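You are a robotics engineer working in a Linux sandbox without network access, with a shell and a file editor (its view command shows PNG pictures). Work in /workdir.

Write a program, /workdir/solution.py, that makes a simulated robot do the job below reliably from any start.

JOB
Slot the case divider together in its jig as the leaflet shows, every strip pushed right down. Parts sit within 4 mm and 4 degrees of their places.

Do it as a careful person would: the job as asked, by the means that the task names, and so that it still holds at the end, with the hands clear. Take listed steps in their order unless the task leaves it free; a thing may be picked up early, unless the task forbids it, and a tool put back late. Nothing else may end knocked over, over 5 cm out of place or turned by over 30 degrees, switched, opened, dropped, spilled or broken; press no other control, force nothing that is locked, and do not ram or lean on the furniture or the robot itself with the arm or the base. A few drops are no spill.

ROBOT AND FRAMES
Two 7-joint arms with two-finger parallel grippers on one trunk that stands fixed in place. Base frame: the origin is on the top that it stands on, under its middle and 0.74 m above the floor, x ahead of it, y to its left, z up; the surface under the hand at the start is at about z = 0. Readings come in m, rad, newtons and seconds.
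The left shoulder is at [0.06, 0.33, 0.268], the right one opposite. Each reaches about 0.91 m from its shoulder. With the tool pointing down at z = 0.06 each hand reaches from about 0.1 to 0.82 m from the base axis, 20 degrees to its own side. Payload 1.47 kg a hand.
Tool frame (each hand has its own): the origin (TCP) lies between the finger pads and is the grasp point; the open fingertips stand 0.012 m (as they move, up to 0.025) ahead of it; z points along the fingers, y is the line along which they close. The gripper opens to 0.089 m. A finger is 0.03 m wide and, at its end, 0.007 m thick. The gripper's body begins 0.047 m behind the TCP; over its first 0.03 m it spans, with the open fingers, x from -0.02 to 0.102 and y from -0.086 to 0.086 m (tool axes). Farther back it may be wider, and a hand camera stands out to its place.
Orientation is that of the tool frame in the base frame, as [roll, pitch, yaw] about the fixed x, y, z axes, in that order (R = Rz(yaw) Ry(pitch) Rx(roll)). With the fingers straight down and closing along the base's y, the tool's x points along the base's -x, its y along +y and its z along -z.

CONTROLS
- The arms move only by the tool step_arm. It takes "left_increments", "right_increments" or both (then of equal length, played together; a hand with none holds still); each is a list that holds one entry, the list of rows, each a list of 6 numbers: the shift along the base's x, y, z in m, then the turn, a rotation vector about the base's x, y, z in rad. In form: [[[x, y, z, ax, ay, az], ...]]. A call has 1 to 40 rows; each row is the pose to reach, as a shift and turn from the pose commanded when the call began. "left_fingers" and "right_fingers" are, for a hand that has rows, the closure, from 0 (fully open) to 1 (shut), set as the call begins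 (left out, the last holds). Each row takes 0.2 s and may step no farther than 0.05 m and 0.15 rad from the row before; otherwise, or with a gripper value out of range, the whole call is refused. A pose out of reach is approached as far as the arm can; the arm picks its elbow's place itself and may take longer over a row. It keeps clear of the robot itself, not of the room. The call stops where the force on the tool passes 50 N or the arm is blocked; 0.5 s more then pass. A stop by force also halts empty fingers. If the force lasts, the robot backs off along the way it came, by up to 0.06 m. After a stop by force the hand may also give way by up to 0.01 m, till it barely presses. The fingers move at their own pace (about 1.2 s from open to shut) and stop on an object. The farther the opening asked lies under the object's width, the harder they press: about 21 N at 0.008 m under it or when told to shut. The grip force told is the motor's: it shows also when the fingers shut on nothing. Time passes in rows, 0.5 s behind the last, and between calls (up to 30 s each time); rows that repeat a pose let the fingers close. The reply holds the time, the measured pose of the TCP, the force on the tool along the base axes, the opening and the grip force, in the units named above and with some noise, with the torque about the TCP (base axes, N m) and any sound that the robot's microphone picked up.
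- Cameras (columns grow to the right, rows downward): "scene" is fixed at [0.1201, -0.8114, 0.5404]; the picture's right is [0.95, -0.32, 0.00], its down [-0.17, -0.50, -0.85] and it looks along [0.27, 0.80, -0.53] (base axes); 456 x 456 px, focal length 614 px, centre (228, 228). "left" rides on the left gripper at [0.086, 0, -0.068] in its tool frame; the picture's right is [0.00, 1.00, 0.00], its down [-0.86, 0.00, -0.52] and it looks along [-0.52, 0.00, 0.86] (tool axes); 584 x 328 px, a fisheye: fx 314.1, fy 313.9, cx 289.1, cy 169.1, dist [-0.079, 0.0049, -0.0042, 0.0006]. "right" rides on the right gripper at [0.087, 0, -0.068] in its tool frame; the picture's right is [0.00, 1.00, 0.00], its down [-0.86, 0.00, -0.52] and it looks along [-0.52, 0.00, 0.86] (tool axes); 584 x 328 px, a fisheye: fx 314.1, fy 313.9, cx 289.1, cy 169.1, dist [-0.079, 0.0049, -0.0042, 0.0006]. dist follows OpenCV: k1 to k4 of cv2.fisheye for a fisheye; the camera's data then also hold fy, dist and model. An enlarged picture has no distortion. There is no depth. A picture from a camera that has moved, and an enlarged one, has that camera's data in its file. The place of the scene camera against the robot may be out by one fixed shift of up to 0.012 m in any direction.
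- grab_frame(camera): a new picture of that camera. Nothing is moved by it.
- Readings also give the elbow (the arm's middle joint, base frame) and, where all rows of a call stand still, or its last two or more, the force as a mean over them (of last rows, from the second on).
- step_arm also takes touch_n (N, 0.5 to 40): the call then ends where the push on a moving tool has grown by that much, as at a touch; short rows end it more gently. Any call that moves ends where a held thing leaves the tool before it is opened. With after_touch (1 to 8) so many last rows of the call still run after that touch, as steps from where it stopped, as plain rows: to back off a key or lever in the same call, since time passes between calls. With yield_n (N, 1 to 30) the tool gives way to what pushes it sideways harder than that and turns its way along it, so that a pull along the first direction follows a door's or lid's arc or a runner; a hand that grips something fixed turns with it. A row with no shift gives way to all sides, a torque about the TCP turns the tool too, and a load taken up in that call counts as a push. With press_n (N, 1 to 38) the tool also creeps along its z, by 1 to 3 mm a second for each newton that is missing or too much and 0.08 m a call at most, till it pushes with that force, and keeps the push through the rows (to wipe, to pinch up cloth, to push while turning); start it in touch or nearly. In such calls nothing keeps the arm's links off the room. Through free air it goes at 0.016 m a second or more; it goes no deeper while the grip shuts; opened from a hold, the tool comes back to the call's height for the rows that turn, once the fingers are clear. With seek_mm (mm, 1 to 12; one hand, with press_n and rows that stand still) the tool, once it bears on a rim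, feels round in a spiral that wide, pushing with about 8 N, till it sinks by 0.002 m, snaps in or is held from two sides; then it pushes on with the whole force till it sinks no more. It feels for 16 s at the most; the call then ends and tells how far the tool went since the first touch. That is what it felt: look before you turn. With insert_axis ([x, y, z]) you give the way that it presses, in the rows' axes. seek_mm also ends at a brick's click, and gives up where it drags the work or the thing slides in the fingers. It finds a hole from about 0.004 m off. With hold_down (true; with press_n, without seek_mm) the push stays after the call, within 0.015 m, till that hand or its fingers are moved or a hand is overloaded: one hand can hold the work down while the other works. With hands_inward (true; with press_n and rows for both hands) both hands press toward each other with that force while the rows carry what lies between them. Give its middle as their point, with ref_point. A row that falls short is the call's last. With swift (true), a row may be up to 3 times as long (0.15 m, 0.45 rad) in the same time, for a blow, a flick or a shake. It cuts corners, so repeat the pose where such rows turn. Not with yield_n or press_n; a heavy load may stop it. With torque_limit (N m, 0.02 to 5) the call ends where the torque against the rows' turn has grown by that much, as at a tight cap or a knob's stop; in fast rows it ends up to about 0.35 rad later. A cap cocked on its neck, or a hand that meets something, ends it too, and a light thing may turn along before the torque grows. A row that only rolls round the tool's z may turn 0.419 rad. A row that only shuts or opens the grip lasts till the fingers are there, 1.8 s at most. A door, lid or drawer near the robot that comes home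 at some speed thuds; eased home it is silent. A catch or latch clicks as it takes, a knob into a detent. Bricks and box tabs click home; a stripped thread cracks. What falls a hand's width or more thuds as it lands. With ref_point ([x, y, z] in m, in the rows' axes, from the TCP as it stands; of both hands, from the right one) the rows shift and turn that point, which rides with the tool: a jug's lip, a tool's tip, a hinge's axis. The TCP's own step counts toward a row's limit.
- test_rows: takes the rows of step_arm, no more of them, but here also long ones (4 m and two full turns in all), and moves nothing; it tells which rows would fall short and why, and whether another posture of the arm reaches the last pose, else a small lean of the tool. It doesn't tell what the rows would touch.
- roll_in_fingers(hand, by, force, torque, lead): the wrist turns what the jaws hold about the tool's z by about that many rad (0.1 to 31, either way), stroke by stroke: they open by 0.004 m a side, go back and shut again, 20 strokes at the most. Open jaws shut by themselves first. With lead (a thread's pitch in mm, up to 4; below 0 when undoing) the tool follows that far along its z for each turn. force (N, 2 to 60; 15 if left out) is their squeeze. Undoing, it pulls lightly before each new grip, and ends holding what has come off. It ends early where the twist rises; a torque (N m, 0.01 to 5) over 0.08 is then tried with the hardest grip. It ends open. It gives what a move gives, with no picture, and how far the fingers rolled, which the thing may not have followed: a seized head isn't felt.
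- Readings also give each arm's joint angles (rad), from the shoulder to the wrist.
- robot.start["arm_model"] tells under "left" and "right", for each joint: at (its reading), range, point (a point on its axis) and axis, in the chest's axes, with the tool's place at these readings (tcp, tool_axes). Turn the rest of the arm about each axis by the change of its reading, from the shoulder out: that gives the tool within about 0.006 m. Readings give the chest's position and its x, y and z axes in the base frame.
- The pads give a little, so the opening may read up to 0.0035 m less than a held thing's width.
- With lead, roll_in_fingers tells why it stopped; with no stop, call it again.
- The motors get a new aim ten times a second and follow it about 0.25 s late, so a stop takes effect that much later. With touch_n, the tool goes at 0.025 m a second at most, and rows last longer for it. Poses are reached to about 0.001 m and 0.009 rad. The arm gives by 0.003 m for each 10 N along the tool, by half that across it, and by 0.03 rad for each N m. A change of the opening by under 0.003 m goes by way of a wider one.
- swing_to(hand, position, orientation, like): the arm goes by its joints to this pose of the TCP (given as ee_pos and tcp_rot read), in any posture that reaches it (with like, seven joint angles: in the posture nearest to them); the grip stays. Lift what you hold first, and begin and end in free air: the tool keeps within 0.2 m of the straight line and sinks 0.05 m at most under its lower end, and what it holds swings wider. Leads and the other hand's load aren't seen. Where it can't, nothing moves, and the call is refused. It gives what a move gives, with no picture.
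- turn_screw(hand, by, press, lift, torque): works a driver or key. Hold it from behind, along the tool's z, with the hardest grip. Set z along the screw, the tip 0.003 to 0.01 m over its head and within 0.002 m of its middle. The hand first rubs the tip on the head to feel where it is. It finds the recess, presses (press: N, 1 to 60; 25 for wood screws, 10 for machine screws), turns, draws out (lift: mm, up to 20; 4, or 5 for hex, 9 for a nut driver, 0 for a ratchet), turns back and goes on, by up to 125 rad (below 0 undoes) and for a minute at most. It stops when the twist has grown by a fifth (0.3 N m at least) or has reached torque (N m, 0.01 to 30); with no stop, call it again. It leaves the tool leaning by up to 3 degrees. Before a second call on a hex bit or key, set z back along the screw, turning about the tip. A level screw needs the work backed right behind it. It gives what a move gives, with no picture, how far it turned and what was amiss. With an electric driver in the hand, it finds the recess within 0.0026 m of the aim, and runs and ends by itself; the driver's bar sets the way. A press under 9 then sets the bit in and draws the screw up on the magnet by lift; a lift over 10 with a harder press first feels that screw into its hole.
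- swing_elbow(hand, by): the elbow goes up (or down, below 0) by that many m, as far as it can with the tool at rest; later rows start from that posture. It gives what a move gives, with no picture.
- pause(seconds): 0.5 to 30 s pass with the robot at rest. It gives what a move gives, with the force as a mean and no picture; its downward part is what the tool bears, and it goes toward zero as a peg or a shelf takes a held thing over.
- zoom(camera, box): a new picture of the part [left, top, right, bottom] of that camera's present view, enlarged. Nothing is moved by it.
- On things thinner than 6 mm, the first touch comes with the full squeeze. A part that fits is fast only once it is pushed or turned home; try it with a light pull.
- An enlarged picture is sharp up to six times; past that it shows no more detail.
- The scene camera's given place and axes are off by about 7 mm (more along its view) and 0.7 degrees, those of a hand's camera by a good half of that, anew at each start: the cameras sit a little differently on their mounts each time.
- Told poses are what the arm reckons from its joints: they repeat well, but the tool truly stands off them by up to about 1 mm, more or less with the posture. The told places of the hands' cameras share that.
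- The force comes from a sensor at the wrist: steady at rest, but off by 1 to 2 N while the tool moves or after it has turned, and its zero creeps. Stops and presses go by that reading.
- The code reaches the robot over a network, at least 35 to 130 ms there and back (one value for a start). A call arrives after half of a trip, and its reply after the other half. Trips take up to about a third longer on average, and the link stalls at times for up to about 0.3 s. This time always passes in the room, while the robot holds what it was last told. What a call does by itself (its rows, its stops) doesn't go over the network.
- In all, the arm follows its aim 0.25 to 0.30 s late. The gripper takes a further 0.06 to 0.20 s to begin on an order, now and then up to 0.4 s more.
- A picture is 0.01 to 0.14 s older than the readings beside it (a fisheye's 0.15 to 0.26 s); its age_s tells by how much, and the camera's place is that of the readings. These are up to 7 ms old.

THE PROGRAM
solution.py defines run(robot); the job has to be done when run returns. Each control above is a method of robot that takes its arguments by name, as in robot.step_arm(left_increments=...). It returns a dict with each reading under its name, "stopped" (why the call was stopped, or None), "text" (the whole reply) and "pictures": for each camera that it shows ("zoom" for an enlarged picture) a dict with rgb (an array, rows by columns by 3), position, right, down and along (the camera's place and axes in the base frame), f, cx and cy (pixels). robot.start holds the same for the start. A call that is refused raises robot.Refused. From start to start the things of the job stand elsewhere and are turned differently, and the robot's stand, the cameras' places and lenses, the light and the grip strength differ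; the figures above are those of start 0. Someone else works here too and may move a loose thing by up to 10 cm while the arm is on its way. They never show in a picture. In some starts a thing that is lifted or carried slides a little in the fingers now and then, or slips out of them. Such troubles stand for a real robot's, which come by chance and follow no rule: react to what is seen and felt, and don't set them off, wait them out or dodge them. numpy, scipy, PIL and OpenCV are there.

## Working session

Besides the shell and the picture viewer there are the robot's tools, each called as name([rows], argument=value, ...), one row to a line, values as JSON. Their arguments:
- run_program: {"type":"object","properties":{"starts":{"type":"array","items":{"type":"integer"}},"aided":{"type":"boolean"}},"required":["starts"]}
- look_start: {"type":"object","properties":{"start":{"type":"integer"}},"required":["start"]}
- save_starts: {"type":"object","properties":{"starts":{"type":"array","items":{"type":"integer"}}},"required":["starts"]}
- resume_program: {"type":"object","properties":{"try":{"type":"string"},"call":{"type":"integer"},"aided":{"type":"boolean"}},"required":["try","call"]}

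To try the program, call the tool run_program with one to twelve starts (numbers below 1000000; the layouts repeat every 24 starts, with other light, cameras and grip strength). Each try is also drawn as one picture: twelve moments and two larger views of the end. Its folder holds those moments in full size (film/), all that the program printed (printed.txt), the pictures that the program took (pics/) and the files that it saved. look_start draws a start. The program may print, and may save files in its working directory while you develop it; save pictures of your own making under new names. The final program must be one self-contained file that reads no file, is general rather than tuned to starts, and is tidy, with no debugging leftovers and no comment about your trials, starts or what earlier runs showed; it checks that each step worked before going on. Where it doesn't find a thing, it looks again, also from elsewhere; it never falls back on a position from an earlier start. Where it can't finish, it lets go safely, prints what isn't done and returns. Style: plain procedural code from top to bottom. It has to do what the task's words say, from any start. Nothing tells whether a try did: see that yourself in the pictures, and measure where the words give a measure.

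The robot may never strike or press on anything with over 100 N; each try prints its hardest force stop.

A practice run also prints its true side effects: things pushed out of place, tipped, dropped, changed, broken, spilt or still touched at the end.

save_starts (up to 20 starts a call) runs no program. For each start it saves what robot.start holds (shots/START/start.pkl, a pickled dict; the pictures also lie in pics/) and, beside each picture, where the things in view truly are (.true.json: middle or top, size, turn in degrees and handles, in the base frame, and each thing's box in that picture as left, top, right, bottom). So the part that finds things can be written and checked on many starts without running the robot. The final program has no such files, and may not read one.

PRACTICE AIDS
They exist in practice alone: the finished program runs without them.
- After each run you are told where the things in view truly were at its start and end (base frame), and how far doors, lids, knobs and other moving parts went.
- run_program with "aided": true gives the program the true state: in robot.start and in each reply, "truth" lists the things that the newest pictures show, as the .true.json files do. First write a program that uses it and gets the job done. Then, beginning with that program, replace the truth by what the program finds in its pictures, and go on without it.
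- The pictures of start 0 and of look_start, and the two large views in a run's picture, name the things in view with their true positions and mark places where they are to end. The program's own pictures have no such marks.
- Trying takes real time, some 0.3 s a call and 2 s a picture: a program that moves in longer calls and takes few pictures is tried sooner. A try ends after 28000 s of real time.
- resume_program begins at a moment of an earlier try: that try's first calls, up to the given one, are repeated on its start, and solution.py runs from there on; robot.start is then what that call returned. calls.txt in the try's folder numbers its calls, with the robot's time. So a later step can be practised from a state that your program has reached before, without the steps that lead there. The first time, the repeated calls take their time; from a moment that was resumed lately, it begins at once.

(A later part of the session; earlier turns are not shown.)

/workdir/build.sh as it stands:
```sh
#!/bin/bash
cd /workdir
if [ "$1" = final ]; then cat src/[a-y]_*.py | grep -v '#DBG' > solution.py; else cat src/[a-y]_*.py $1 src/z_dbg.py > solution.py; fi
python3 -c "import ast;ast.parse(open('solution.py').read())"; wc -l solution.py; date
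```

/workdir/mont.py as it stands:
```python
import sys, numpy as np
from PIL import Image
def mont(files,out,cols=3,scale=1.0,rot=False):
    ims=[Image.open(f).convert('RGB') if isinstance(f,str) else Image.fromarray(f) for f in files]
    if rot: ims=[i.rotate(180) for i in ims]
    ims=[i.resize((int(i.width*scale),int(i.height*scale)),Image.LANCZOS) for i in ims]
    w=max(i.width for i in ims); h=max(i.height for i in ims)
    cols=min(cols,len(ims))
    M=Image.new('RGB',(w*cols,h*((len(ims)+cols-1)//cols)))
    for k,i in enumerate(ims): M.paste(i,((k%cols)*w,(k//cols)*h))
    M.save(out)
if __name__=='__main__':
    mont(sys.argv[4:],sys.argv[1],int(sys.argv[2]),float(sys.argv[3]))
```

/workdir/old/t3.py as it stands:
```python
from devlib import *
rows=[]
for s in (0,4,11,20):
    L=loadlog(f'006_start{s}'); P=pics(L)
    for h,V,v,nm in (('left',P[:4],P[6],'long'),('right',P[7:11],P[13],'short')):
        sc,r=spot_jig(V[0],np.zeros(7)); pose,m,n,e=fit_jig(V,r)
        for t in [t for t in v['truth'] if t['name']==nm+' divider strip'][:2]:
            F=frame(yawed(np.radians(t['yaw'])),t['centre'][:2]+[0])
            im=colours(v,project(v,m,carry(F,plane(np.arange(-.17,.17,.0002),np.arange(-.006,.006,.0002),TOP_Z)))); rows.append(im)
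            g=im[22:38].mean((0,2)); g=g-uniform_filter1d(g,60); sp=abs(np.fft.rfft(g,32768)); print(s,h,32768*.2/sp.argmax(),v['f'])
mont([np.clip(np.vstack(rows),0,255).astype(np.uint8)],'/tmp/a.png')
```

```bash
cd /workdir && cat src/c_strips.py src/z_dbg.py; cat mkresume.py lg.py ed.py; ls
```

```text
# ---------------------------------------------------------------- strips seen by their top edge

def flute_strength(grey, along, across):
    """How strongly the zigzag of a corrugated edge runs along the rows, for cells of the given size."""
    level = np.log(grey + 15)
    apart = max(1, int(round(0.0007 / across)))
    slope = np.roll(level, apart, 0) - np.roll(level, -apart, 0)
    s = np.arange(-int(2 * FLUTE / along), int(2 * FLUTE / along) + 1) * along
    window = np.cos(np.pi * s / (4 * FLUTE)) ** 2
    parts = [cv2.filter2D(slope, -1, (window * wave(2 * np.pi * s / FLUTE) / window.sum())[None])
             for wave in (np.cos, np.sin)]
    return np.hypot(*parts)


def flute_band(view, pose, xs, reach):
    """Offsets to the sides of a strip's top edge, and how strongly a fluted edge shows there."""
    ys = np.arange(-reach - 0.004, reach + 0.0041, 0.0002)
    spots = project(view, carry(pose, plane(xs, ys, 0.0)))
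    strength = flute_strength(colours(view, spots).mean(2), xs[1] - xs[0], 0.0002) * in_picture(view, spots)
    return ys[20:-20], cv2.GaussianBlur(cv2.blur(strength, (1, 19)), (0, 0), 3)[20:-20]


def trace_line(view, pose, first, last, reach):
    """Moves a strip's pose sideways onto its fluted top edge. Also gives the share of that stretch that shows."""
    xs = np.arange(first, last, 0.0004)
    ys, strength = flute_band(view, pose, xs, reach)
    side, weight = ys[strength.argmax(0)], strength.max(0)
    good = weight > max(0.025, 0.4 * np.percentile(weight, 80))
    if good.sum() < 40:
        return pose, 0.0
    x, y = xs[good], side[good]
    half = len(x) // 2
    slope = np.median((y[-half:] - y[:half]) / (x[-half:] - x[:half]))
    line = np.array([slope, np.median(y - slope * x)])
    for limit in (0.0015, 0.0008):
        near = np.abs(y - np.polyval(line, x)) < limit
        if near.sum() < 30:
            return pose, 0.0
        line = np.polyfit(x[near], y[near], 1)
    return pose @ nudge([0, line[1], 0, 0, 0, np.arctan(line[0])]), near.sum() / len(xs)


def fit_standing(view, pose, kind):
    """Refines the pose of an upright strip that is in view as a whole."""
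    half = kind["half"]
    pose, _ = trace_line(view, pose, -half, half, 0.008)
    xs = np.arange(-half - 0.13, half + 0.13, 0.0004)
    strength = flute_band(view, pose, xs, 0.0006)[1].max(0)
    shown = np.minimum(strength, 0.7 * np.median(strength[np.abs(xs) < half]))
    score = uniform_filter1d(shown, int(2 * half / 0.0004) | 1, mode="constant")
    return trace_line(view, pose @ nudge([xs[score.argmax()], 0, 0, 0, 0, 0]), -half, half, 0.003)


def spot_standing(view, middle, kind):
    """The poses of the upright strips around a place."""
    size = 0.0007
    steps = np.arange(-430, 431) * size
    spots = project(view, plane(middle[0] + steps, middle[1] + steps, TOP_Z))
    grey = colours(view, spots).mean(2)
    peaks = []
    for yaw in np.radians(np.arange(-90, 90, 2)):
        warp = cv2.getRotationMatrix2D((430, 430), np.degrees(yaw), 1.0)
        strength = flute_strength(cv2.warpAffine(grey, warp, grey.shape, borderMode=cv2.BORDER_REPLICATE), size, size)
        strength = cv2.dilate(np.sqrt(np.minimum(strength[:, ::4], 0.25)), np.ones((5, 1)))
        score = cv2.blur(strength, (int(2 * kind["half"] / size / 4) | 1, 3), borderType=cv2.BORDER_CONSTANT) ** 2
        for _ in range(6):
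            row, column = np.unravel_index(score.argmax(), score.shape)
            place = yawed(yaw) @ [steps[4 * column], steps[row], TOP_Z] + [middle[0], middle[1], 0.0]
            peaks.append((score[row, column], frame(yawed(yaw), place)))
            score[max(0, row - 15):row + 15] = 0
    found = []
    for score, pose in sorted(peaks, key=lambda peak: -peak[0])[:40]:
        if score > 0.03 and all(abs(carry(inverse(other), pose[:3, 3])[1]) > 0.012 for other in found):
            pose, share = fit_standing(view, pose, kind)
            if share > 0.5 and all(abs(carry(inverse(other), pose[:3, 3])[1]) > 0.006 for other in found):
                found.append(pose)
    return found


# ---------------------------------------------------------------- strips seen by their face

def outline(kind):
    """The corners of a strip's face, in order, as x and z."""
    half, notched = kind["half"], []
    for x in kind["slots"]:
        notched += [(x - SLOT_MOUTH, 0), (x - SLOT, SLOT_LEAD), (x - SLOT, SLOT_DEPTH),
                    (x + SLOT, SLOT_DEPTH), (x + SLOT, SLOT_LEAD), (x + SLOT_MOUTH, 0)]
    x, depth = np.array([(-half, 0)] + notched + [(half, 0), (half, HEIGHT), (-half, HEIGHT)]).T
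    return np.c_[x, -depth if kind is LONG else depth - HEIGHT]


def face_wire(kind, spacing):
    corners = np.insert(outline(kind), 1, 0.0, axis=1)[::1 if kind is LONG else -1]
    return wire(list(zip(corners, np.roll(corners, -1, 0))), spacing)


def silhouette(view, pose, model):
    """A strip's outline, with each point moved to the face that bounds the strip in this view."""
    points, tangents = model
    sight = carry(inverse(pose), view["eye"][:3, 3]) - points
    outward = np.cross(tangents, [0.0, 1.0, 0.0])
    return points - np.outer(np.sign(sight[:, 1] * (sight * outward).sum(1)), [0.0, THICK / 2, 0.0]), tangents


def edge_maps(rgb, blur):
    """For twelve directions, how clearly a sharp edge runs that way at each cell. Soft shading does not count."""
    level = np.log(rgb + 15)
    x, y = np.meshgrid(np.arange(-7, 8), np.arange(-7, 8))
    maps = []
    for angle in np.arange(12) * np.pi / 12:
        cos, sin = float(np.cos(angle)), float(np.sin(angle))
        streak = np.exp(-((x * cos + y * sin) / 4.5) ** 2 - ((y * cos - x * sin) / 0.8) ** 2)
        smooth = cv2.filter2D(level, -1, streak / streak.sum())
        gx, gy = cv2.Sobel(smooth, -1, 1, 0) / 8, cv2.Sobel(smooth, -1, 0, 1) / 8
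        across, along = gy * cos - gx * sin, gx * cos + gy * sin
        sharp = np.maximum((across * (across - 1.2 * cv2.GaussianBlur(across, (0, 0), 3))).sum(2), 0)
        clear = sharp / (sharp + 5 * (along ** 2).sum(2) + 0.03 ** 2)
        maps.append(cv2.GaussianBlur(clear, (0, 0), blur))
    return np.array(maps)


def spot_face(view, pose, kind, reach, angles):
    """Searches a strip's plane for its outline, up to reach from the given pose."""
    size = 0.0015
    count, pad = int(reach / size), int((kind["half"] + 0.01) / size) + 1
    steps = np.arange(-count - pad, count + pad + 1) * size
    middle = pose @ nudge([0, 0, -HEIGHT / 2, 0, 0, 0])
    spots = project(view, carry(middle, plane(steps, steps, 0.0)[..., [0, 2, 1]]))
    maps = edge_maps(colours(view, spots), 1.0) * in_picture(view, spots)
    points, tangents = face_wire(kind, 0.006)
    best = (-1.0, pose)
    for angle in angles:
        turned = nudge([0, 0, 0, 0, angle, 0]) @ nudge([0, 0, HEIGHT / 2, 0, 0, 0])
        cells = np.rint(carry(turned, points) / size).astype(int) + pad
        along = tangents @ turned[:3, :3].T
        ways = np.rint(np.arctan2(along[:, 2], along[:, 0]) * 12 / np.pi).astype(int) % 12
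        score = sum(maps[way, z:z + 2 * count + 1, x:x + 2 * count + 1] for way, (x, _, z) in zip(ways, cells))
        row, column = np.unravel_index(score.argmax(), score.shape)
        if score[row, column] / len(points) > best[0]:
            shift = nudge([(column - count) * size, 0, (row - count) * size, 0, 0, 0])
            best = (score[row, column] / len(points), middle @ shift @ turned)
    return best[1]


def fit_face(views, pose, kind, spread, solids=()):
    """Refines a strip's pose from its outline. Also gives the share of the outline that agrees."""
    def misses(trial):
        return np.concatenate([edge_misses(view, pose @ nudge(trial), model, edges)
                               for view, model, edges in zip(views, models, found)])

    models = [silhouette(view, pose, face_wire(kind, 0.003)) for view in views]
    values = np.zeros(6)
    for reach in (0.004, 0.003, 0.002, 0.002):
        found = [find_edges(view, pose @ nudge(values), model, list(solids), reach)
                 for view, model in zip(views, models)]
        values = solve(misses, values, spread, reach / 3)
    return pose @ nudge(values), (np.abs(misses(values)) < 0.0012).sum() / (len(views) * len(models[0][0]))


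# ---------------------------------------------------------------- a strip that lies anyhow

def support(view, points, tangents):
    """How clearly the picture shows an edge running that way at each point, and how much each point counts."""
    if "edges" not in view:
        view["edges"] = edge_maps(view["rgb"].astype(np.float32), 1.2)
    spots = project(view, points)
    along = project(view, points + 1e-3 * tangents) - spots
    ways = np.rint(np.arctan2(along[..., 1], along[..., 0]) * 12 / np.pi).astype(int) % 12
    inside = in_picture(view, spots)
    cells = np.rint(spots * inside[..., None]).astype(int)
    return view["edges"][ways, cells[..., 1], cells[..., 0]] * inside, np.minimum(np.linalg.norm(along, axis=-1), 3)


def mean_support(views, points, tangents):
    values, weights = np.array([support(view, points, tangents) for view in views]).swapaxes(0, 1)
    return (values * weights).sum((0, -1)) / weights.sum((0, -1))


def sight_fans(view):
    """For each straight line in an enlarged picture, the directions from the camera to its two ends."""
    level = np.uint8(255 * np.sqrt(view["rgb"] / 255))
    lines = [cv2.createLineSegmentDetector(0, scale, 0.7, 1.2).detect(np.ascontiguousarray(level[..., channel]))[0]
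             for channel, scale in ((0, 0.6), (0, 0.28), (2, 0.35))]
    ends = np.vstack([np.zeros((0, 2, 2))] + [found.reshape(-1, 2, 2) for found in lines if found is not None])
    ends = ends[np.linalg.norm(ends[:, 1] - ends[:, 0], axis=1) > 28]
    flat = (ends - [view["cx"] - 0.5, view["cy"] - 0.5]) / view["f"]
    return np.insert(flat, 2, 1.0, axis=2) @ view["eye"][:3, :3].T


def unit(vectors):
    return vectors / (np.linalg.norm(vectors, axis=-1, keepdims=True) + 1e-12)


def space_lines(views, middle, solids):
    """Straight edges in space that the views agree on and that belong to nothing known, as middles and directions."""
    fans, pieces = [sight_fans(view) for view in views], [np.zeros((0, 2, 3))]
    for first, second in combinations(range(len(views)), 2):
        eye, other_eye = views[first]["eye"][:3, 3], views[second]["eye"][:3, 3]
        own, normals = (unit(np.cross(fans[k][:, 0], fans[k][:, 1])) for k in (first, second))
        i, j = np.nonzero(np.abs(own @ normals.T) < 0.985)
        depths = (normals[j] @ (other_eye - eye))[:, None] / np.einsum("nek,nk->ne", fans[first][i], normals[j])
        ends = eye + fans[first][i] * depths[..., None]
        seen, edges = unit(ends - other_eye), unit(fans[second][j])
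        way = edges[:, 1] - edges[:, 0]
        shares = np.einsum("nek,nk->ne", seen - edges[:, :1], way) / (way ** 2).sum(1)[:, None]
        overlap = np.ptp(np.clip(shares, 0, 1), axis=1) > 0.4 * np.minimum(np.ptp(shares, axis=1), 1)
        near = (np.linalg.norm(ends - middle, axis=2) < 0.3) & (ends[..., 2] > -0.004) & (ends[..., 2] < 0.25)
        pieces.append(ends[overlap & near.all(1)])
    ends = np.vstack(pieces)
    if not len(ends):
        return []
    points = ends[:, :1] + np.linspace(0, 1, 12)[:, None] * (ends[:, 1:] - ends[:, :1])
    ways, lengths = unit(ends[:, 1] - ends[:, 0]), np.linalg.norm(ends[:, 1] - ends[:, 0], axis=1)
    scores = mean_support(views, points, ways[:, None]) * np.minimum(lengths / 0.1, 1) ** 0.2
    scores *= (clearance(points[:, ::3], solids) > 0.002).mean(1) > 0.2
    lines = []
    while len(lines) < 120 and scores.max(initial=0) > 0.2:
        point, way = ends[scores.argmax()].mean(0), ways[scores.argmax()]
        lines.append((point, way))
        scores[np.linalg.norm(np.cross(ends - point, way), axis=2).max(1) < 0.004] = 0
    return lines


def poses_on_line(views, point, way, kind):
    """The best poses of a strip that has one long edge on the given line, with their scores."""
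    across = unit(np.cross(way, [0.001, 0.0, 1.0]))
    sides = np.array([turn(way * angle) @ across for angle in np.radians(np.arange(0, 360, 1.2))])
    far = point + HEIGHT * sides[:, None] + np.linspace(-0.08, 0.08, 17)[:, None] * way
    rolls = mean_support(views, far, way) * (far[:, 8, 2] > -0.003)
    (points, tangents), poses = face_wire(kind, 0.014), []
    shifts = np.arange(0.02 - kind["half"], kind["half"] - 0.02, 0.002)
    for _ in range(3):
        side = sides[rolls.argmax()]
        rolls[sides @ side > 0.99] = 0
        for up, top in ((-side, point), (side, point + HEIGHT * side)):
            pose = frame(np.c_[way, np.cross(up, way), up], top)
            scores = mean_support(views, carry(pose, points) + shifts[:, None, None] * way, tangents @ pose[:3, :3].T)
            poses.append((scores.max(), shifted(pose, shifts[scores.argmax()] * way)))
    return poses


def face_points(kind, spacing):
    xs = np.linspace(-kind["half"], kind["half"], int(2 * kind["half"] / spacing) + 1)
    return plane(xs, np.linspace(-HEIGHT, 0, int(HEIGHT / spacing) + 1), 0.0)[..., [0, 2, 1]].reshape(-1, 3)


def likeness(views, pose, kind, solids):
    """How clearly a strip's outline shows, less the clutter on its face, where nothing known hides them."""
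    xs = np.arange(0.015 - kind["half"], kind["half"], 0.03)
    face = carry(pose, plane(xs, np.linspace(0.012 - HEIGHT, -0.012, 15), 0.0)[..., [0, 2, 1]].reshape(-1, 3))
    total, weight = 0.0, 0.0
    for view in views:
        points, tangents = silhouette(view, pose, face_wire(kind, 0.004))
        values, weights = support(view, carry(pose, points), tangents @ pose[:3, :3].T)
        shown = ~hidden(view, carry(pose, points), solids)
        weights *= 0.2 + abs(unit(view["eye"][:3, 3] - pose[:3, 3]) @ pose[:3, 1])
        level = np.log(colours(view, project(view, face[None]))[0] + 15)[~hidden(view, face, solids)]
        clutter = np.minimum(np.abs(level - np.median(level, 0)).max(1), 0.4).mean() if len(level) else 0.0
        total += ((values - clutter) * weights * shown).sum()
        weight += (weights * (0.25 + 0.75 * shown)).sum()
    return total / weight


def spot_loose(views, middle, kind, solids):
    """The pose of a strip that is none of the known things, from several views, and its score."""
    def possible(pose):
        points = carry(pose, face_points(kind, 0.016))
        sunk = clearance(points, solids) < 0.0045 * abs(pose[2, 2]) - 0.001
        return points[:, 2].min() > -0.005 and sunk.mean() < 0.4

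    guesses = [guess for line in space_lines(views, middle, solids) for guess in poses_on_line(views, *line, kind)]
    guesses = [pose for _, pose in sorted(guesses, key=lambda guess: -guess[0]) if possible(pose)]
    best = (0.0, None)
    for pose in guesses[:20]:
        pose, _ = fit_face(views, pose, kind, [0.01] * 3 + [0.1] * 3, solids)
        score = likeness(views, pose, kind, solids) * possible(pose)
        ALL.append((score, pose))  #DBG
        if score > best[0]:
            best = (score, pose)
    return best
ALL = []  #DBG


import pickle as _pk, time as _time, traceback as _tb
class _Log:
    def __init__(s, robot):
        s.r = robot; s.Refused = robot.Refused; s.start = robot.start; s.log = [('start', {}, s.pack(robot.start))]
    def pack(s, r):
        d = dict(r)
        d['pictures'] = {k: dict(v, rgb=cv2.imencode('.png', np.ascontiguousarray(v['rgb']))[1]) for k, v in (r.get('pictures') or {}).items()}
        return d
    def __getattr__(s, name):
        def call(**kw):
            try:
                r = getattr(s.r, name)(**kw)
            except s.Refused as e:
                print('   REFUSED', name, e); raise
            s.log.append((name, kw, s.pack(r)))
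            if name in ('step_arm', 'swing_to'):
                for h in ('left', 'right'):
                    if h + '_increments' in kw or kw.get('hand') == h:
                        print('  .', name[:4], h[0], r['clock'], r[h+'_ee_pos'], 'F', r[h+'_wrist_force'], 'T', r[h+'_torque'], 'gap', r[h+'_finger_gap'], *[l[:150] for l in r['text'].split('\n') if not l.startswith(('left_','right_','clock','chest')) and 'allow a turn' not in l])
            return r
        return call
_run = run
def run(robot):
    global LOG
    LOG = _Log(robot)
    import builtins
    out = open('log.txt', 'w')
    def _p(*a):
        builtins.print(f'[{len(LOG.log)-1}]', *a, file=out, flush=True)
        if str(a[0]).startswith(('DONE', 'Done', 'Not done', 'Traceback')): builtins.print(*a)
    globals()['print'] = _p
    np.set_printoptions(precision=4, suppress=True, linewidth=200)
    try:
        _run(LOG)
    except Exception:
        print(_tb.format_exc())
    finally:
        _pk.dump(LOG.log, open('log.pkl', 'wb'))

def truth(cell, kind, pose):
    near = carry(pose, [0, 0, -0.04])
    T = [t for t in LOG.log[-1][2].get('truth') or [] if t['name'] == kind['name'] + ' divider strip']
    if T:
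        t = min(T, key=lambda t: np.linalg.norm(t['centre'] - near))
        print('   truth', t['centre'], t['yaw'], t['tilt'], t['foot_top_z'], 'mine-truth mm', ((near - t['centre']) * 1000).round(1))

def dump(cell, kind, near):
    c = {k: v for k, v in cell.items() if k != 'robot'}
    c['lens'] = {h: dict(l, rgb=np.zeros_like(l['rgb'])) for h, l in c['lens'].items()}
    c['now'] = dict(c['now'], pictures={})
    print('DUMP', kind['name'], near)
    _pk.dump((c, kind, near), open(f'cell{len(LOG.log)-1}.pkl', 'wb'))
"""python3 mkresume.py [more] dir[:call] ... -> r1.py"""
from t3 import *
import zlib,base64
out={}; more=0
for a in sys.argv[1:]:
    if a.isdigit(): more=int(a); continue
    d,_,n=a.partition(':')
    fs=sorted(glob.glob(f'runs/{d}/cell{n or "*"}.pkl'),key=lambda f:int(re.findall(r'cell(\d+)',f)[0]))
    cell,kind,mid=pickle.load(open(fs[0],'rb'))
    if 'kind' in kind:
        V,cell,kind,mid,h=case(d); cell.update(hold=None,tried=[])
        cell['lens']={h:dict(l,rgb=np.zeros_like(l['rgb'])) for h,l in cell['lens'].items()}
    clock=cell.pop('now')['clock']
    out[clock]=(cell,kind['name'],mid); print(d,fs[0].split('/')[-1],clock)
open('r1.py','w').write('''

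import pickle as _p2, zlib as _z, base64 as _b
_CELLS = _p2.loads(_z.decompress(_b.b64decode(%r)))
def run(robot):
    global fetch
    cell, name, near = _CELLS[min(_CELLS, key=lambda c: abs(c - robot.start["clock"]))]
    n = len(cell["placed"])
    cell.update(robot=robot, now=robot.start, placed=STEPS[:n], last_seen=near)
    real, fetch = fetch, lambda *a: None
    try:
        for kind, spot in STEPS[n:n + 1 + %d]:
            install(cell, kind, spot)
            cell["placed"].append((kind, spot))
            fetch = real
        print("DONE")
    except (Unfinished, robot.Refused) as trouble:
        print("Not done:", trouble)
    for hand in SIDE:
        rise(cell, hand, 0.25)
'''%(base64.b64encode(zlib.compress(pickle.dumps(out,4))).decode(),more))
import sys,re
d,a,b=sys.argv[1],int(sys.argv[2]),int(sys.argv[3]); pat=sys.argv[4] if len(sys.argv)>4 else ''
n=0
for l in open(f'/workdir/runs/{d}/log.txt'):
    m=re.match(r'\[(\d+)\]',l)
    if m and a<=int(m.group(1))<=b and re.search(pat,l):
        l=re.sub(r'stops so far: \d+, the hardest at \d+ N','',l)
        l=re.sub(r'stopped in row (\d+) \(\w+ hand\): the force on the tool changed.*',r'TOUCH',l)
        l=re.sub(r'\s+',' ',l.replace(',','').replace('None','').replace('. step','').replace('0.','.').replace('[ ','['))
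        print(l[:170]); n+=1
        if n>=70: print('...'); break
def sub(f,a,b):
    f='/workdir/src/'+f; s=open(f).read(); assert s.count(a)==1,(f,a,s.count(a)); open(f,'w').write(s.replace(a,b))
def fn(f,name,new):
    """replace a whole top-level function"""
    import re
    f='/workdir/src/'+f; s=open(f).read(); i=s.index('\ndef '+name+'(')+1
    m=re.search(r'\n\n\n',s[i:]); j=i+m.start() if m else len(s.rstrip('\n'))
    if new.strip(): s=s[:i]+new.strip('\n')+s[j:]
    else: s=s[:i-3]+s[j:]
    open(f,'w').write(s)
build.sh
d1.py
devlib.py
drop.py
e2.py
ed.py
g1.py
joints.py
lg.py
mkresume.py
mont.py
old
pics
r1.py
runs
shots
solution.py
src
start0
t1.png
t1.py
t2.py
t3.py
t4.py
t5.py
t6.py
t7.py
t8.py
t9.py
```

```bash
cd /workdir && ./build.sh final
```

```text
1277 solution.py
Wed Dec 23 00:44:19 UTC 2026
```

run_program(starts=[24,31,36,45])

```text
start 24: the program ran to its end; ended at 470 s after 257 calls; force stops 0; side effects: none; picture: runs/021_start24/film.png
truly, at the start (base frame, m): long divider strip middle [0.422, 0.282, 0.052], turned 8.0 degrees; long divider strip middle [0.428, 0.238, 0.052], turned 8.0 degrees; long divider strip middle [0.434, 0.193, 0.052], turned 8.0 degrees; short divider strip middle [0.355, -0.266, 0.052], turned 2.0 degrees; short divider strip middle [0.357, -0.311, 0.052], turned 2.0 degrees; short divider strip middle [0.358, -0.356, 0.052], turned 2.0 degrees; short divider strip middle [0.36, -0.401, 0.052], turned 2.0 degrees; long strip stand middle [0.428, 0.238, 0.018], turned -82.0 degrees; leaflet middle [0.66, -0.066, 0.133], turned -93.0 degrees; short strip stand middle [0.357, -0.333, 0.018], turned -88.0 degrees
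truly, at the end (base frame, m): long divider strip middle [0.3, -0.05, 0.052], turned -90.0 degrees; long divider strip middle [0.36, -0.05, 0.052], turned -90.0 degrees; long divider strip middle [0.42, -0.05, 0.052], turned -90.0 degrees; short divider strip middle [0.36, 0.04, 0.052], turned 0.0 degrees; short divider strip middle [0.36, -0.02, 0.052], turned 0.0 degrees; short divider strip middle [0.36, -0.08, 0.052], turned 0.0 degrees; short divider strip middle [0.36, -0.14, 0.052], turned 0.0 degrees; short strip stand middle [0.357, -0.331, 0.018], turned -89.0 degrees; long strip stand middle [0.427, 0.239, 0.018], turned -82.0 degrees
Done: all strips are slotted in and pressed down.

start 31: the program ran to its end; ended at 441 s after 237 calls; force stops 0; side effects: none; picture: runs/021_start31/film.png
truly, at the start (base frame, m): long divider strip middle [0.334, 0.307, 0.052], turned 16.0 degrees; long divider strip middle [0.347, 0.264, 0.052], turned 16.0 degrees; long divider strip middle [0.359, 0.221, 0.052], turned 16.0 degrees; short divider strip middle [0.343, -0.324, 0.052], turned -27.0 degrees; short divider strip middle [0.322, -0.364, 0.052], turned -27.0 degrees; short divider strip middle [0.302, -0.404, 0.052], turned -27.0 degrees; short divider strip middle [0.281, -0.444, 0.052], turned -27.0 degrees; long strip stand middle [0.347, 0.264, 0.018], turned -74.0 degrees; leaflet middle [0.584, -0.105, 0.133], turned -95.0 degrees; short strip stand middle [0.312, -0.384, 0.018], turned -117.0 degrees
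truly, at the end (base frame, m): long divider strip middle [0.2, -0.05, 0.052], turned -90.0 degrees; long divider strip middle [0.26, -0.05, 0.052], turned -90.0 degrees; long divider strip middle [0.32, -0.049, 0.052], turned -90.0 degrees; short divider strip middle [0.26, 0.04, 0.052], turned 0.0 degrees; short divider strip middle [0.26, -0.02, 0.052], turned 0.0 degrees; short divider strip middle [0.26, -0.08, 0.052], turned 0.0 degrees; short divider strip middle [0.26, -0.14, 0.052], turned 0.0 degrees; short strip stand middle [0.312, -0.384, 0.018], turned -117.0 degrees; long strip stand middle [0.346, 0.266, 0.018], turned -75.0 degrees
Done: all strips are slotted in and pressed down.

start 36: the program ran to its end; ended at 677 s after 354 calls; force stops 0; side effects: none; picture: runs/021_start36/film.png
truly, at the start (base frame, m): long divider strip middle [0.47, 0.295, 0.052], turned -1.0 degrees; long divider strip middle [0.47, 0.25, 0.052], turned -1.0 degrees; long divider strip middle [0.47, 0.205, 0.052], turned -1.0 degrees; short divider strip middle [0.476, -0.319, 0.052], turned -21.0 degrees; short divider strip middle [0.46, -0.361, 0.052], turned -21.0 degrees; short divider strip middle [0.444, -0.403, 0.052], turned -21.0 degrees; short divider strip middle [0.427, -0.445, 0.052], turned -21.0 degrees; long strip stand middle [0.47, 0.25, 0.018], turned -91.0 degrees; short strip stand middle [0.452, -0.382, 0.018], turned -111.0 degrees; leaflet middle [0.707, -0.036, 0.133], turned -92.0 degrees
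truly, at the end (base frame, m): long divider strip middle [0.3, -0.05, 0.052], turned 90.0 degrees; long divider strip middle [0.36, -0.05, 0.052], turned -90.0 degrees; long divider strip middle [0.42, -0.05, 0.052], turned -90.0 degrees; short divider strip middle [0.36, 0.04, 0.052], turned 0.0 degrees; short divider strip middle [0.36, -0.02, 0.052], turned 0.0 degrees; short divider strip middle [0.36, -0.08, 0.052], turned 0.0 degrees; short divider strip middle [0.36, -0.141, 0.052], turned 0.0 degrees; short strip stand middle [0.452, -0.382, 0.018], turned -111.0 degrees; long strip stand middle [0.47, 0.252, 0.018], turned -90.0 degrees
Done: all strips are slotted in and pressed down.

start 45: the program ran to its end; ended at 378 s after 178 calls; force stops 0; side effects: none; picture: runs/021_start45/film.png
truly, at the start (base frame, m): long divider strip middle [0.395, 0.259, 0.052], turned -4.0 degrees; long divider strip middle [0.392, 0.214, 0.052], turned -4.0 degrees; long divider strip middle [0.389, 0.169, 0.052], turned -4.0 degrees; short divider strip middle [0.413, -0.258, 0.052], turned -2.0 degrees; short divider strip middle [0.412, -0.303, 0.052], turned -2.0 degrees; short divider strip middle [0.411, -0.348, 0.052], turned -2.0 degrees; short divider strip middle [0.409, -0.393, 0.052], turned -2.0 degrees; short strip stand middle [0.411, -0.326, 0.018], turned -92.0 degrees; leaflet middle [0.701, -0.039, 0.133], turned -87.0 degrees; long strip stand middle [0.392, 0.214, 0.018], turned -94.0 degrees
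truly, at the end (base frame, m): long divider strip middle [0.395, 0.26, 0.052], turned -4.0 degrees; long divider strip middle [0.392, 0.215, 0.052], turned -4.0 degrees; long divider strip middle [0.359, 0.031, 0.014], turned 0.0 degrees; short divider strip middle [0.413, -0.258, 0.052], turned -2.0 degrees; short divider strip middle [0.412, -0.303, 0.052], turned -2.0 degrees; short divider strip middle [0.411, -0.348, 0.052], turned -2.0 degrees; short divider strip middle [0.409, -0.393, 0.052], turned -2.0 degrees; short strip stand middle [0.411, -0.326, 0.018], turned -92.0 degrees; long strip stand middle [0.392, 0.215, 0.018], turned -94.0 degrees
Not done, with 0 of 7 strips put in: a long strip was not found
```

View /workdir/runs/021_start45/film.png

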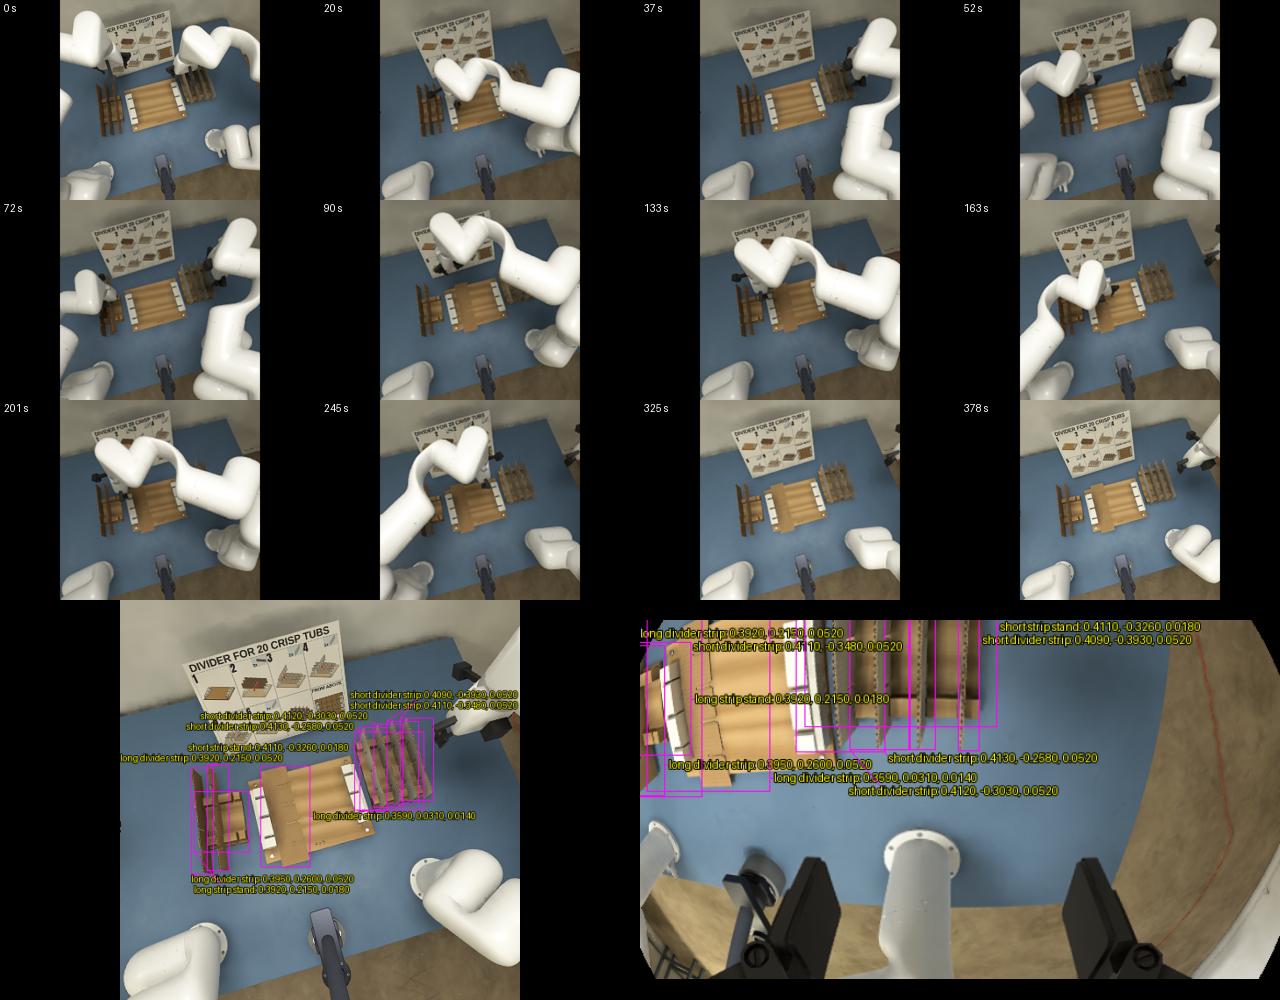

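```bash
cd /workdir && ls runs/021_start45 runs/021_start45/pics | head -80; sed -n 1,75p runs/021_start45/calls.txt | cut -c1-110; cat t3.py devlib.py
```

```text
runs/021_start45:
calls.txt
film
film.png
pics
printed.txt
solution.py

runs/021_start45/pics:
000_left.json
000_left.png
000_right.json
000_right.png
000_scene.json
000_scene.png
007_zoom.json
007_zoom.png
009_zoom.json
009_zoom.png
012_zoom.json
012_zoom.png
014_zoom.json
014_zoom.png
019_zoom.json
019_zoom.png
023_zoom.json
023_zoom.png
028_zoom.json
028_zoom.png
031_zoom.json
031_zoom.png
033_zoom.json
033_zoom.png
036_zoom.json
036_zoom.png
041_zoom.json
041_zoom.png
044_zoom.json
044_zoom.png
047_zoom.json
047_zoom.png
061_zoom.json
061_zoom.png
063_zoom.json
063_zoom.png
065_zoom.json
065_zoom.png
068_zoom.json
068_zoom.png
070_zoom.json
070_zoom.png
075_zoom.json
075_zoom.png
077_zoom.json
077_zoom.png
080_zoom.json
080_zoom.png
082_zoom.json
082_zoom.png
084_zoom.json
084_zoom.png
105_zoom.json
105_zoom.png
107_zoom.json
107_zoom.png
109_zoom.json
109_zoom.png
111_zoom.json
111_zoom.png
114_zoom.json
114_zoom.png
119_zoom.json
119_zoom.png
121_zoom.json
121_zoom.png
123_zoom.json
123_zoom.png
125_zoom.json
125_zoom.png
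128_zoom.json
1 2.4 s step_arm
2 6.4 s swing_to
3 10.0 s swing_to
4 13.2 s step_arm
5 13.3 s zoom
6 15.6 s step_arm
7 15.7 s zoom
8 19.8 s step_arm
9 19.9 s zoom
10 23.9 s step_arm
11 24.0 s zoom
12 24.9 s step_arm
13 26.6 s swing_to
14 27.4 s step_arm
15 27.5 s zoom
16 31.4 s swing_to
17 32.3 s step_arm
18 32.4 s zoom
19 37.0 s swing_to
20 37.9 s step_arm
21 41.1 s step_arm
22 41.2 s zoom
23 43.7 s step_arm
24 43.8 s zoom
25 47.8 s step_arm
26 47.9 s zoom
27 51.9 s step_arm
28 52.0 s zoom
29 53.0 s step_arm
30 56.2 s swing_to
31 57.0 s step_arm
32 57.1 s zoom
33 60.4 s swing_to
34 61.2 s step_arm
35 61.3 s zoom
36 65.6 s step_arm
37 65.7 s zoom
38 68.5 s step_arm
39 69.9 s step_arm
40 72.0 s step_arm
41 72.8 s step_arm
42 75.6 s step_arm
43 76.8 s step_arm
44 77.8 s step_arm
45 80.3 s swing_to
46 81.1 s step_arm
47 83.3 s swing_to
48 83.4 s zoom
49 85.7 s swing_to
50 85.8 s zoom
51 87.7 s swing_to
52 87.8 s zoom
53 89.7 s swing_to
54 89.8 s zoom
55 91.5 s swing_to
56 91.5 s zoom
57 106.7 s swing_to
58 107.6 s step_arm
59 109.9 s swing_to
60 110.0 s zoom
61 112.3 s swing_to
62 112.4 s zoom
63 114.2 s swing_to
64 114.2 s zoom
65 116.3 s swing_to
66 116.4 s zoom
67 118.1 s swing_to
68 118.2 s zoom
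69 133.0 s swing_to
70 135.8 s swing_to
71 135.9 s test_rows
72 139.7 s step_arm
73 146.7 s step_arm
74 149.6 s step_arm
75 152.4 s step_arm
from devlib import *
import re
def case(d):
    L=loadlog(d); P,_=pics(L,False)
    cell,hold,mid=pickle.load(open(sorted(glob.glob(f'runs/{d}/cell*.pkl'))[0],'rb'))
    kind=LONG if hold['kind']['name']=='long' else SHORT
    V=[P[k] for k in list(P)[-5:]]; h=V[0]['hand']
    for v in V: v['eye']=v['tool']@cell['mount'][h]
    n=open(f'runs/{d}/log.txt').read().count('PRESS')
    cell['placed']=STEPS[:n]; cell['stand']={}
    for t in V[2]['truth']:
        for k in (LONG,SHORT):
            if t['name']==k['name']+' strip stand':
                cell['stand'][k['name']]=stand_solid(frame(yawed(np.radians(t['yaw']+90)),[*t['centre'][:2],TOP_Z]),k,k['count']/2-0.5)
    return V,cell,kind,mid,h
def draw(v,pose,kind,col=(255,0,0),im=None):
    im=v['rgb'].copy() if im is None else im
    p=project(v,carry(pose,np.insert(outline(kind),1,0.0,axis=1)))
    cv2.polylines(im,[np.int32(p*16)],True,col,1,cv2.LINE_AA,4); return im
if __name__=='__main__':
  out=[]
  for d in sys.argv[1:]:
    V,cell,kind,mid,h=case(d); ALL.clear()
    t0=time.time(); S=known_solids(cell,h); sc,pose=spot_loose(V,mid,kind,S)
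    c=carry(pose,[0,0,-0.04]); T=min([t for t in V[2]['truth'] if t['name']==kind['name']+' divider strip'],key=lambda t:np.linalg.norm(t['centre']-c))
    other=max([s for s,p in ALL if not (np.linalg.norm(p[:3,3]-pose[:3,3])<0.004)]+[0])
    print(d,kind['name'],'t %.1f'%(time.time()-t0),'score %.2f next %.2f'%(sc,other),'hits',sum(np.linalg.norm(p[:3,3]-pose[:3,3])<0.004 for s,p in ALL),'err',((c-T['centre'])*1000).round(1),'tilt',T['tilt'],np.degrees(np.arccos(pose[2,2])).round(1))
    out.append(draw(V[3],pose,kind)); pickle.dump(pose,open(f'runs/{d}/pose.pkl','wb'))
  mont(out,'t1.png',4,0.75)
import pickle,glob,numpy as np,cv2,time,sys
from mont import mont
np.set_printoptions(precision=4,suppress=True,linewidth=200)
for _f in sorted(glob.glob('/workdir/src/[a-y]_*.py')): exec(compile(open(_f).read(),_f,'exec'))
def truth(*a): pass
def loadlog(d):
    L=pickle.load(open(f'/workdir/runs/{d}/log.pkl','rb'))
    for n,kw,r in L:
        for p in r['pictures'].values(): p['rgb']=cv2.imdecode(p['rgb'],1)
    return L
class Stub:
    def __init__(s,L): s.start=L[0][2]
def pics(L,calib=True):
    """{call: view}, cell; views carry calibrated eyes"""
    cell=new_cell(Stub(L)); out={}
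    for i,(n,kw,r) in enumerate(L):
        if 'left_ee_pos' in r: cell['now']=r
        if n in('zoom','grab_frame'):
            p=list(r['pictures'].values())[0]; h=kw['camera']
            out[i]=dict(p,hand=h,call=i,truth=r.get('truth'),hands=[(tool(cell,k),gap(cell,k)) for k in SIDE])
            if h!='scene': out[i].update(tool=tool(cell,h),eye=tool(cell,h)@cell['mount'][h])
    if calib:
        for h in SIDE:
            V=[v for v in out.values() if v['hand']==h]
            pose,c,a=fit_jig(V[:4],spot_jig(V[0])); cell['jig'][h]=pose; cell['mount'][h]=cell['mount'][h]@c
            for v in V: v['eye']=v['eye']@c
    return out,cell
```

```bash
cd /workdir && ./build.sh
```

```text
1345 solution.py
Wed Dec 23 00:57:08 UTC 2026
```

run_program(starts=[45], aided=true)

```text
start 45: the program ran to its end; ended at 533 s after 279 calls; force stops 0; side effects: none; picture: runs/022_start45/film.png
truly, at the start (base frame, m): long divider strip middle [0.395, 0.259, 0.052], turned -4.0 degrees; long divider strip middle [0.392, 0.214, 0.052], turned -4.0 degrees; long divider strip middle [0.389, 0.169, 0.052], turned -4.0 degrees; short divider strip middle [0.413, -0.258, 0.052], turned -2.0 degrees; short divider strip middle [0.412, -0.303, 0.052], turned -2.0 degrees; short divider strip middle [0.411, -0.348, 0.052], turned -2.0 degrees; short divider strip middle [0.409, -0.393, 0.052], turned -2.0 degrees; short strip stand middle [0.411, -0.326, 0.018], turned -92.0 degrees; leaflet middle [0.701, -0.039, 0.133], turned -87.0 degrees; long strip stand middle [0.392, 0.214, 0.018], turned -94.0 degrees
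truly, at the end (base frame, m): long divider strip middle [0.3, -0.049, 0.052], turned -90.0 degrees; long divider strip middle [0.359, -0.049, 0.052], turned -90.0 degrees; long divider strip middle [0.42, -0.049, 0.052], turned 90.0 degrees; short divider strip middle [0.36, 0.04, 0.052], turned 0.0 degrees; short divider strip middle [0.36, -0.02, 0.052], turned 0.0 degrees; short divider strip middle [0.359, -0.08, 0.052], turned 0.0 degrees; short divider strip middle [0.359, -0.14, 0.052], turned 0.0 degrees; short strip stand middle [0.411, -0.324, 0.018], turned -92.0 degrees; long strip stand middle [0.392, 0.216, 0.018], turned -94.0 degrees
Done: all strips are slotted in and pressed down.
```

```bash
cd /workdir && python3 lg.py 022_start45 36 100 'step|LOOSE|PLAN|SLIDE|truth|DUMP'; python3 lg.py 022_start45 100 300 'LOOSE|PLAN|SLIDE|DUMP'
```

```text
[36] l 64.3 [.39 .1706 .1295] F [-.4 .4 .6] T [-.07 .02 .01] gap .0296 
[37] truth [.389 .169 .052] -4.0 0 [.012 .092] mine-truth mm [.9 1.2 . ] 
[38] l 67.3 [.39 .1702 .0802] F [.2 -.7 -.3] T [.11 .03 .0] gap .0296 
[39] l 68.9 [.39 .1701 .0802] F [.0 -1.0 -.1] T [.0 .01 .02] gap .0027 
[40] l 7.9 [.39 .1704 .1909] F [.2 -.4 .0] T [.07 .02 .0] gap .0027 
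[41] l 71.8 [.3612 .1702 .1905] F [.1 -.5 -.3] T [.09 .02 .01] gap .0027 
[42] l 75.1 [.3614 -.0506 .1901] F [-.2 -.4 .4] T [.07 -.02 .0] gap .0 heard: thud stopped in row 11 (left hand): the held thing left the tool; the commanded pose is now 
[42] r 75.1 [.3639 -.2317 .3214] F [-.2 .3 .0] T [-.04 -.01 -.02] gap .0888 heard: thud stopped in row 11 (left hand): the held thing left the tool; the commanded pose is
[43] l 76.3 [.3614 -.0506 .1901] F [.2 -.4 .3] T [.06 .04 .0] gap .02 
[43] DUMP long [.3614 -.0506 .1621] 
[44] l 77.3 [.361 -.0506 .2399] F [.0 -.2 -.6] T [.03 .01 .0] gap .02 
[46] r 81.3 [.3639 -.2317 .3214] F [-.2 .1 -.2] T [-.01 -.02 -.03] gap .0888 
[56] truth [.359 -.066 .014] -1.0 90 [.012 .015] mine-truth mm [-.7 .9 .8] 
[56] LOOSE long [.3614 -.0506 .04 ] 5 .54 [.3583 -.0651 .0148] [1. -.01 . ] [-.01 -1. .03] 
[59] PLAN 18 0 left cost 2.02 opening .088 local [-. .018 -.04 -1.545 . -. ] lean [-. -. -. -.01] 
[60] l 117.7 [.3586 -.0657 .2403] F [.3 -.5 -.1] T [.07 .04 -.01] gap .088 
[61] l 124.6 [.3579 -.0655 .0825] F [-.3 -.2 .1] T [.02 -.06 .0] gap .088 
[62] l 127.5 [.3582 -.0649 .0328] F [.2 .3 .0] T [-.05 .03 .01] gap .088 
[63] l 13.3 [.3582 -.0651 .025] F [-.4 .0 .9] T [.06 -.07 .0] gap .088 TOUCH 
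[64] l 131.3 [.3582 -.0651 .0283] F [-.2 -.2 -.3] T [.02 -.02 -.01] gap .088 
[65] l 132.7 [.3582 -.0651 .0285] F [-.4 -.2 .8] T [.08 -.07 -.01] gap .08 
[66] l 134.7 [.3581 -.0653 .078] F [.0 -.2 .2] T [.04 -.01 -.01] gap .08 
[67] l 136.3 [.3587 -.0655 .137] F [-.5 .0 -.1] T [-.01 -.07 -.01] gap .08 
[68] l 138.4 [.3611 .0004 .2439] F [-.2 -.4 .2] T [.05 -.04 -.01] gap .08 
[69] l 141.4 [.3614 .0098 .2396] F [-.6 -.7 -.2] T [.08 -.1 .07] gap .08 
[70] r 145.4 [.421 -.0767 .3065] F [-.2 .0 -.3] T [.03 .0 -.04] gap .03 
[71] r 149.5 [.4206 -.0199 .25] F [.3 .3 .1] T [-.04 .03 .03] gap .03 
[72] r 151.7 [.421 -.0198 .2497] F [-.1 -1.7 .3] T [.12 .0 .06] gap .0027 
[73] l 152.9 [.3612 .0096 .239] F [-.5 -.1 -.3] T [.0 -.09 .07] gap .0888 
[74] l 155.9 [.3612 .0799 .3115] F [-.6 -.2 .0] T [.03 -.1 .08] gap .0888 
[76] r 158.7 [.4198 -.0183 .2499] F [-.4 .4 .1] T [-.05 -.05 -.04] gap .0027 
[77] r 159.5 [.4205 -.0201 .25] F [-.1 .7 -.1] T [-.07 -.02 -.02] gap .0027 
[78] r 162.6 [.4206 -.0005 .2587] F [.1 .0 .0] T [-.01 .0 .0] gap .0027 
[80] l 165.5 [.3398 .3001 .3398] F [-.5 .3 .1] T [-.04 -.11 -.01] gap .0888 
[81] l 168.0 [.3605 .1373 .322] F [-.6 -.3 -.2] T [.03 -.14 .05] gap .0888 
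[81] r 168.0 [.4191 -.0501 .19] F [.0 .1 -.1] T [-.02 -.01 .0] gap .0027 
[82] truth [.36 -.05 .161] .0 0 [.121 .201] mine-truth mm [.4 .1 -.1] 
[83] l 173.0 [.3404 .2998 .3405] F [.1 .2 -.1] T [-.03 -.01 -.01] gap .0888 
[83] r 173.0 [.3596 .0095 .1907] F [-.1 -.1 .2] T [.03 -.01 .0] gap .0027 
[84] r 174.0 [.4196 .0084 .1914] F [-.3 .7 .5] T [-.1 -.06 -.01] gap .0027 
[85] r 177.8 [.4188 .009 .1265] F [.1 .3 -.3] T [-.03 .02 .01] gap .0027 
[86] r 179.9 [.4194 .0091 .1053] F [.6 -.1 .1] T [.04 -.02 .04] gap .0027 
[87] r 181.3 [.4197 .0093 .0991] F [.2 -.1 -.2] T [.01 -.01 .04] gap .0027 
[88] r 182.9 [.4196 .0089 .0857] F [.6 -.3 .3] T [.03 -.07 .03] gap .0027 
[89] r 184.5 [.4193 .0093 .0813] F [.7 .1 .8] T [-.04 .08 .0] gap .0027 TOUCH 
[90] r 185.5 [.4192 .0093 .0812] F [.4 -.1 .0] T [.02 .05 .0] gap .02 
[91] r 187.2 [.4186 .0089 .1467] F [.3 -.2 -.4] T [.03 .05 -.01] gap .02 
[92] r 188.4 [.4198 .0698 .1465] F [.3 -.2 .2] T [.04 .04 .0] gap .0 
[93] r 19.1 [.419 .0699 .1205] F [.5 .0 .0] T [.01 .07 .0] gap .0 
[94] r 192.2 [.4205 .0705 .1168] F [-.3 .5 1.4] T [.0 -.04 .0] gap .0 TOUCH 
[95] r 193.2 [.4181 .0706 .1465] F [.3 .1 .2] T [-.01 .04 -.01] gap .0 
[96] r 195.8 [.4191 -.1703 .1466] F [-.2 .4 -.1] T [-.06 -.02 -.01] gap .0 
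[97] r 197.5 [.4195 -.1698 .1202] F [.1 -.1 .2] T [.02 .02 .0] gap .0 
[98] r 199.5 [.4205 -.1697 .1166] F [-.3 -.5 .6] T [.08 -.05 .0] gap .0 TOUCH 
[99] r 20.7 [.4188 -.1698 .1466] F [.1 -.4 -.2] T [.06 .01 -.01] gap .0 
[100] r 202.5 [.4182 -.1701 .2393] F [.1 .0 -.3] T [-.01 .01 .0] gap .0 
```

```bash
cd /workdir && sed -i 's/    real, fetch = fetch, lambda \*a: None/    cell["aim"] = {h: cell["aim"][h] if close(cell["aim"][h], tool(cell, h), 0.003, 0.02) else tool(cell, h) for h in SIDE}\n    real, fetch = fetch, lambda *a: None/' mkresume.py && python3 mkresume.py 022_start45:43 && ./build.sh r1.py; sed -n 70,90p runs/021_start45/calls.txt
```

```text
022_start45 cell43.pkl 76.3
1366 solution.py
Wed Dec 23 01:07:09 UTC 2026
70 135.8 s swing_to
71 135.9 s test_rows
72 139.7 s step_arm
73 146.7 s step_arm
74 149.6 s step_arm
75 152.4 s step_arm
76 153.2 s step_arm
77 154.6 s step_arm
78 156.7 s step_arm
79 158.5 s step_arm
80 159.7 s step_arm
81 161.4 s swing_to
82 163.4 s step_arm
83 164.2 s step_arm
84 165.7 s swing_to
85 165.8 s zoom
86 168.0 s swing_to
87 168.1 s zoom
88 169.9 s swing_to
89 170.0 s zoom
90 171.9 s swing_to
```

resume_program(try="021_start45", call=43, aided=true)

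```text
start 45: the program ran to its end; ended at 262 s after 86 calls; force stops 0; side effects: none; picture: runs/023_start45/film.png
truly, at the start (base frame, m): long divider strip middle [0.395, 0.259, 0.052], turned -4.0 degrees; long divider strip middle [0.392, 0.214, 0.052], turned -4.0 degrees; long divider strip middle [0.389, 0.169, 0.052], turned -4.0 degrees; short divider strip middle [0.413, -0.258, 0.052], turned -2.0 degrees; short divider strip middle [0.412, -0.303, 0.052], turned -2.0 degrees; short divider strip middle [0.411, -0.348, 0.052], turned -2.0 degrees; short divider strip middle [0.409, -0.393, 0.052], turned -2.0 degrees; short strip stand middle [0.411, -0.326, 0.018], turned -92.0 degrees; leaflet middle [0.701, -0.039, 0.133], turned -87.0 degrees; long strip stand middle [0.392, 0.214, 0.018], turned -94.0 degrees
truly, at the end (base frame, m): long divider strip middle [0.395, 0.26, 0.052], turned -4.0 degrees; long divider strip middle [0.392, 0.215, 0.052], turned -4.0 degrees; long divider strip middle [0.42, -0.049, 0.052], turned 90.0 degrees; short divider strip middle [0.413, -0.258, 0.052], turned -2.0 degrees; short divider strip middle [0.412, -0.303, 0.052], turned -2.0 degrees; short divider strip middle [0.411, -0.348, 0.052], turned -2.0 degrees; short divider strip middle [0.409, -0.393, 0.052], turned -2.0 degrees; short strip stand middle [0.411, -0.326, 0.018], turned -92.0 degrees; long strip stand middle [0.392, 0.215, 0.018], turned -94.0 degrees; leaflet middle [0.701, -0.039, 0.133], turned -87.0 degrees
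DONE
```

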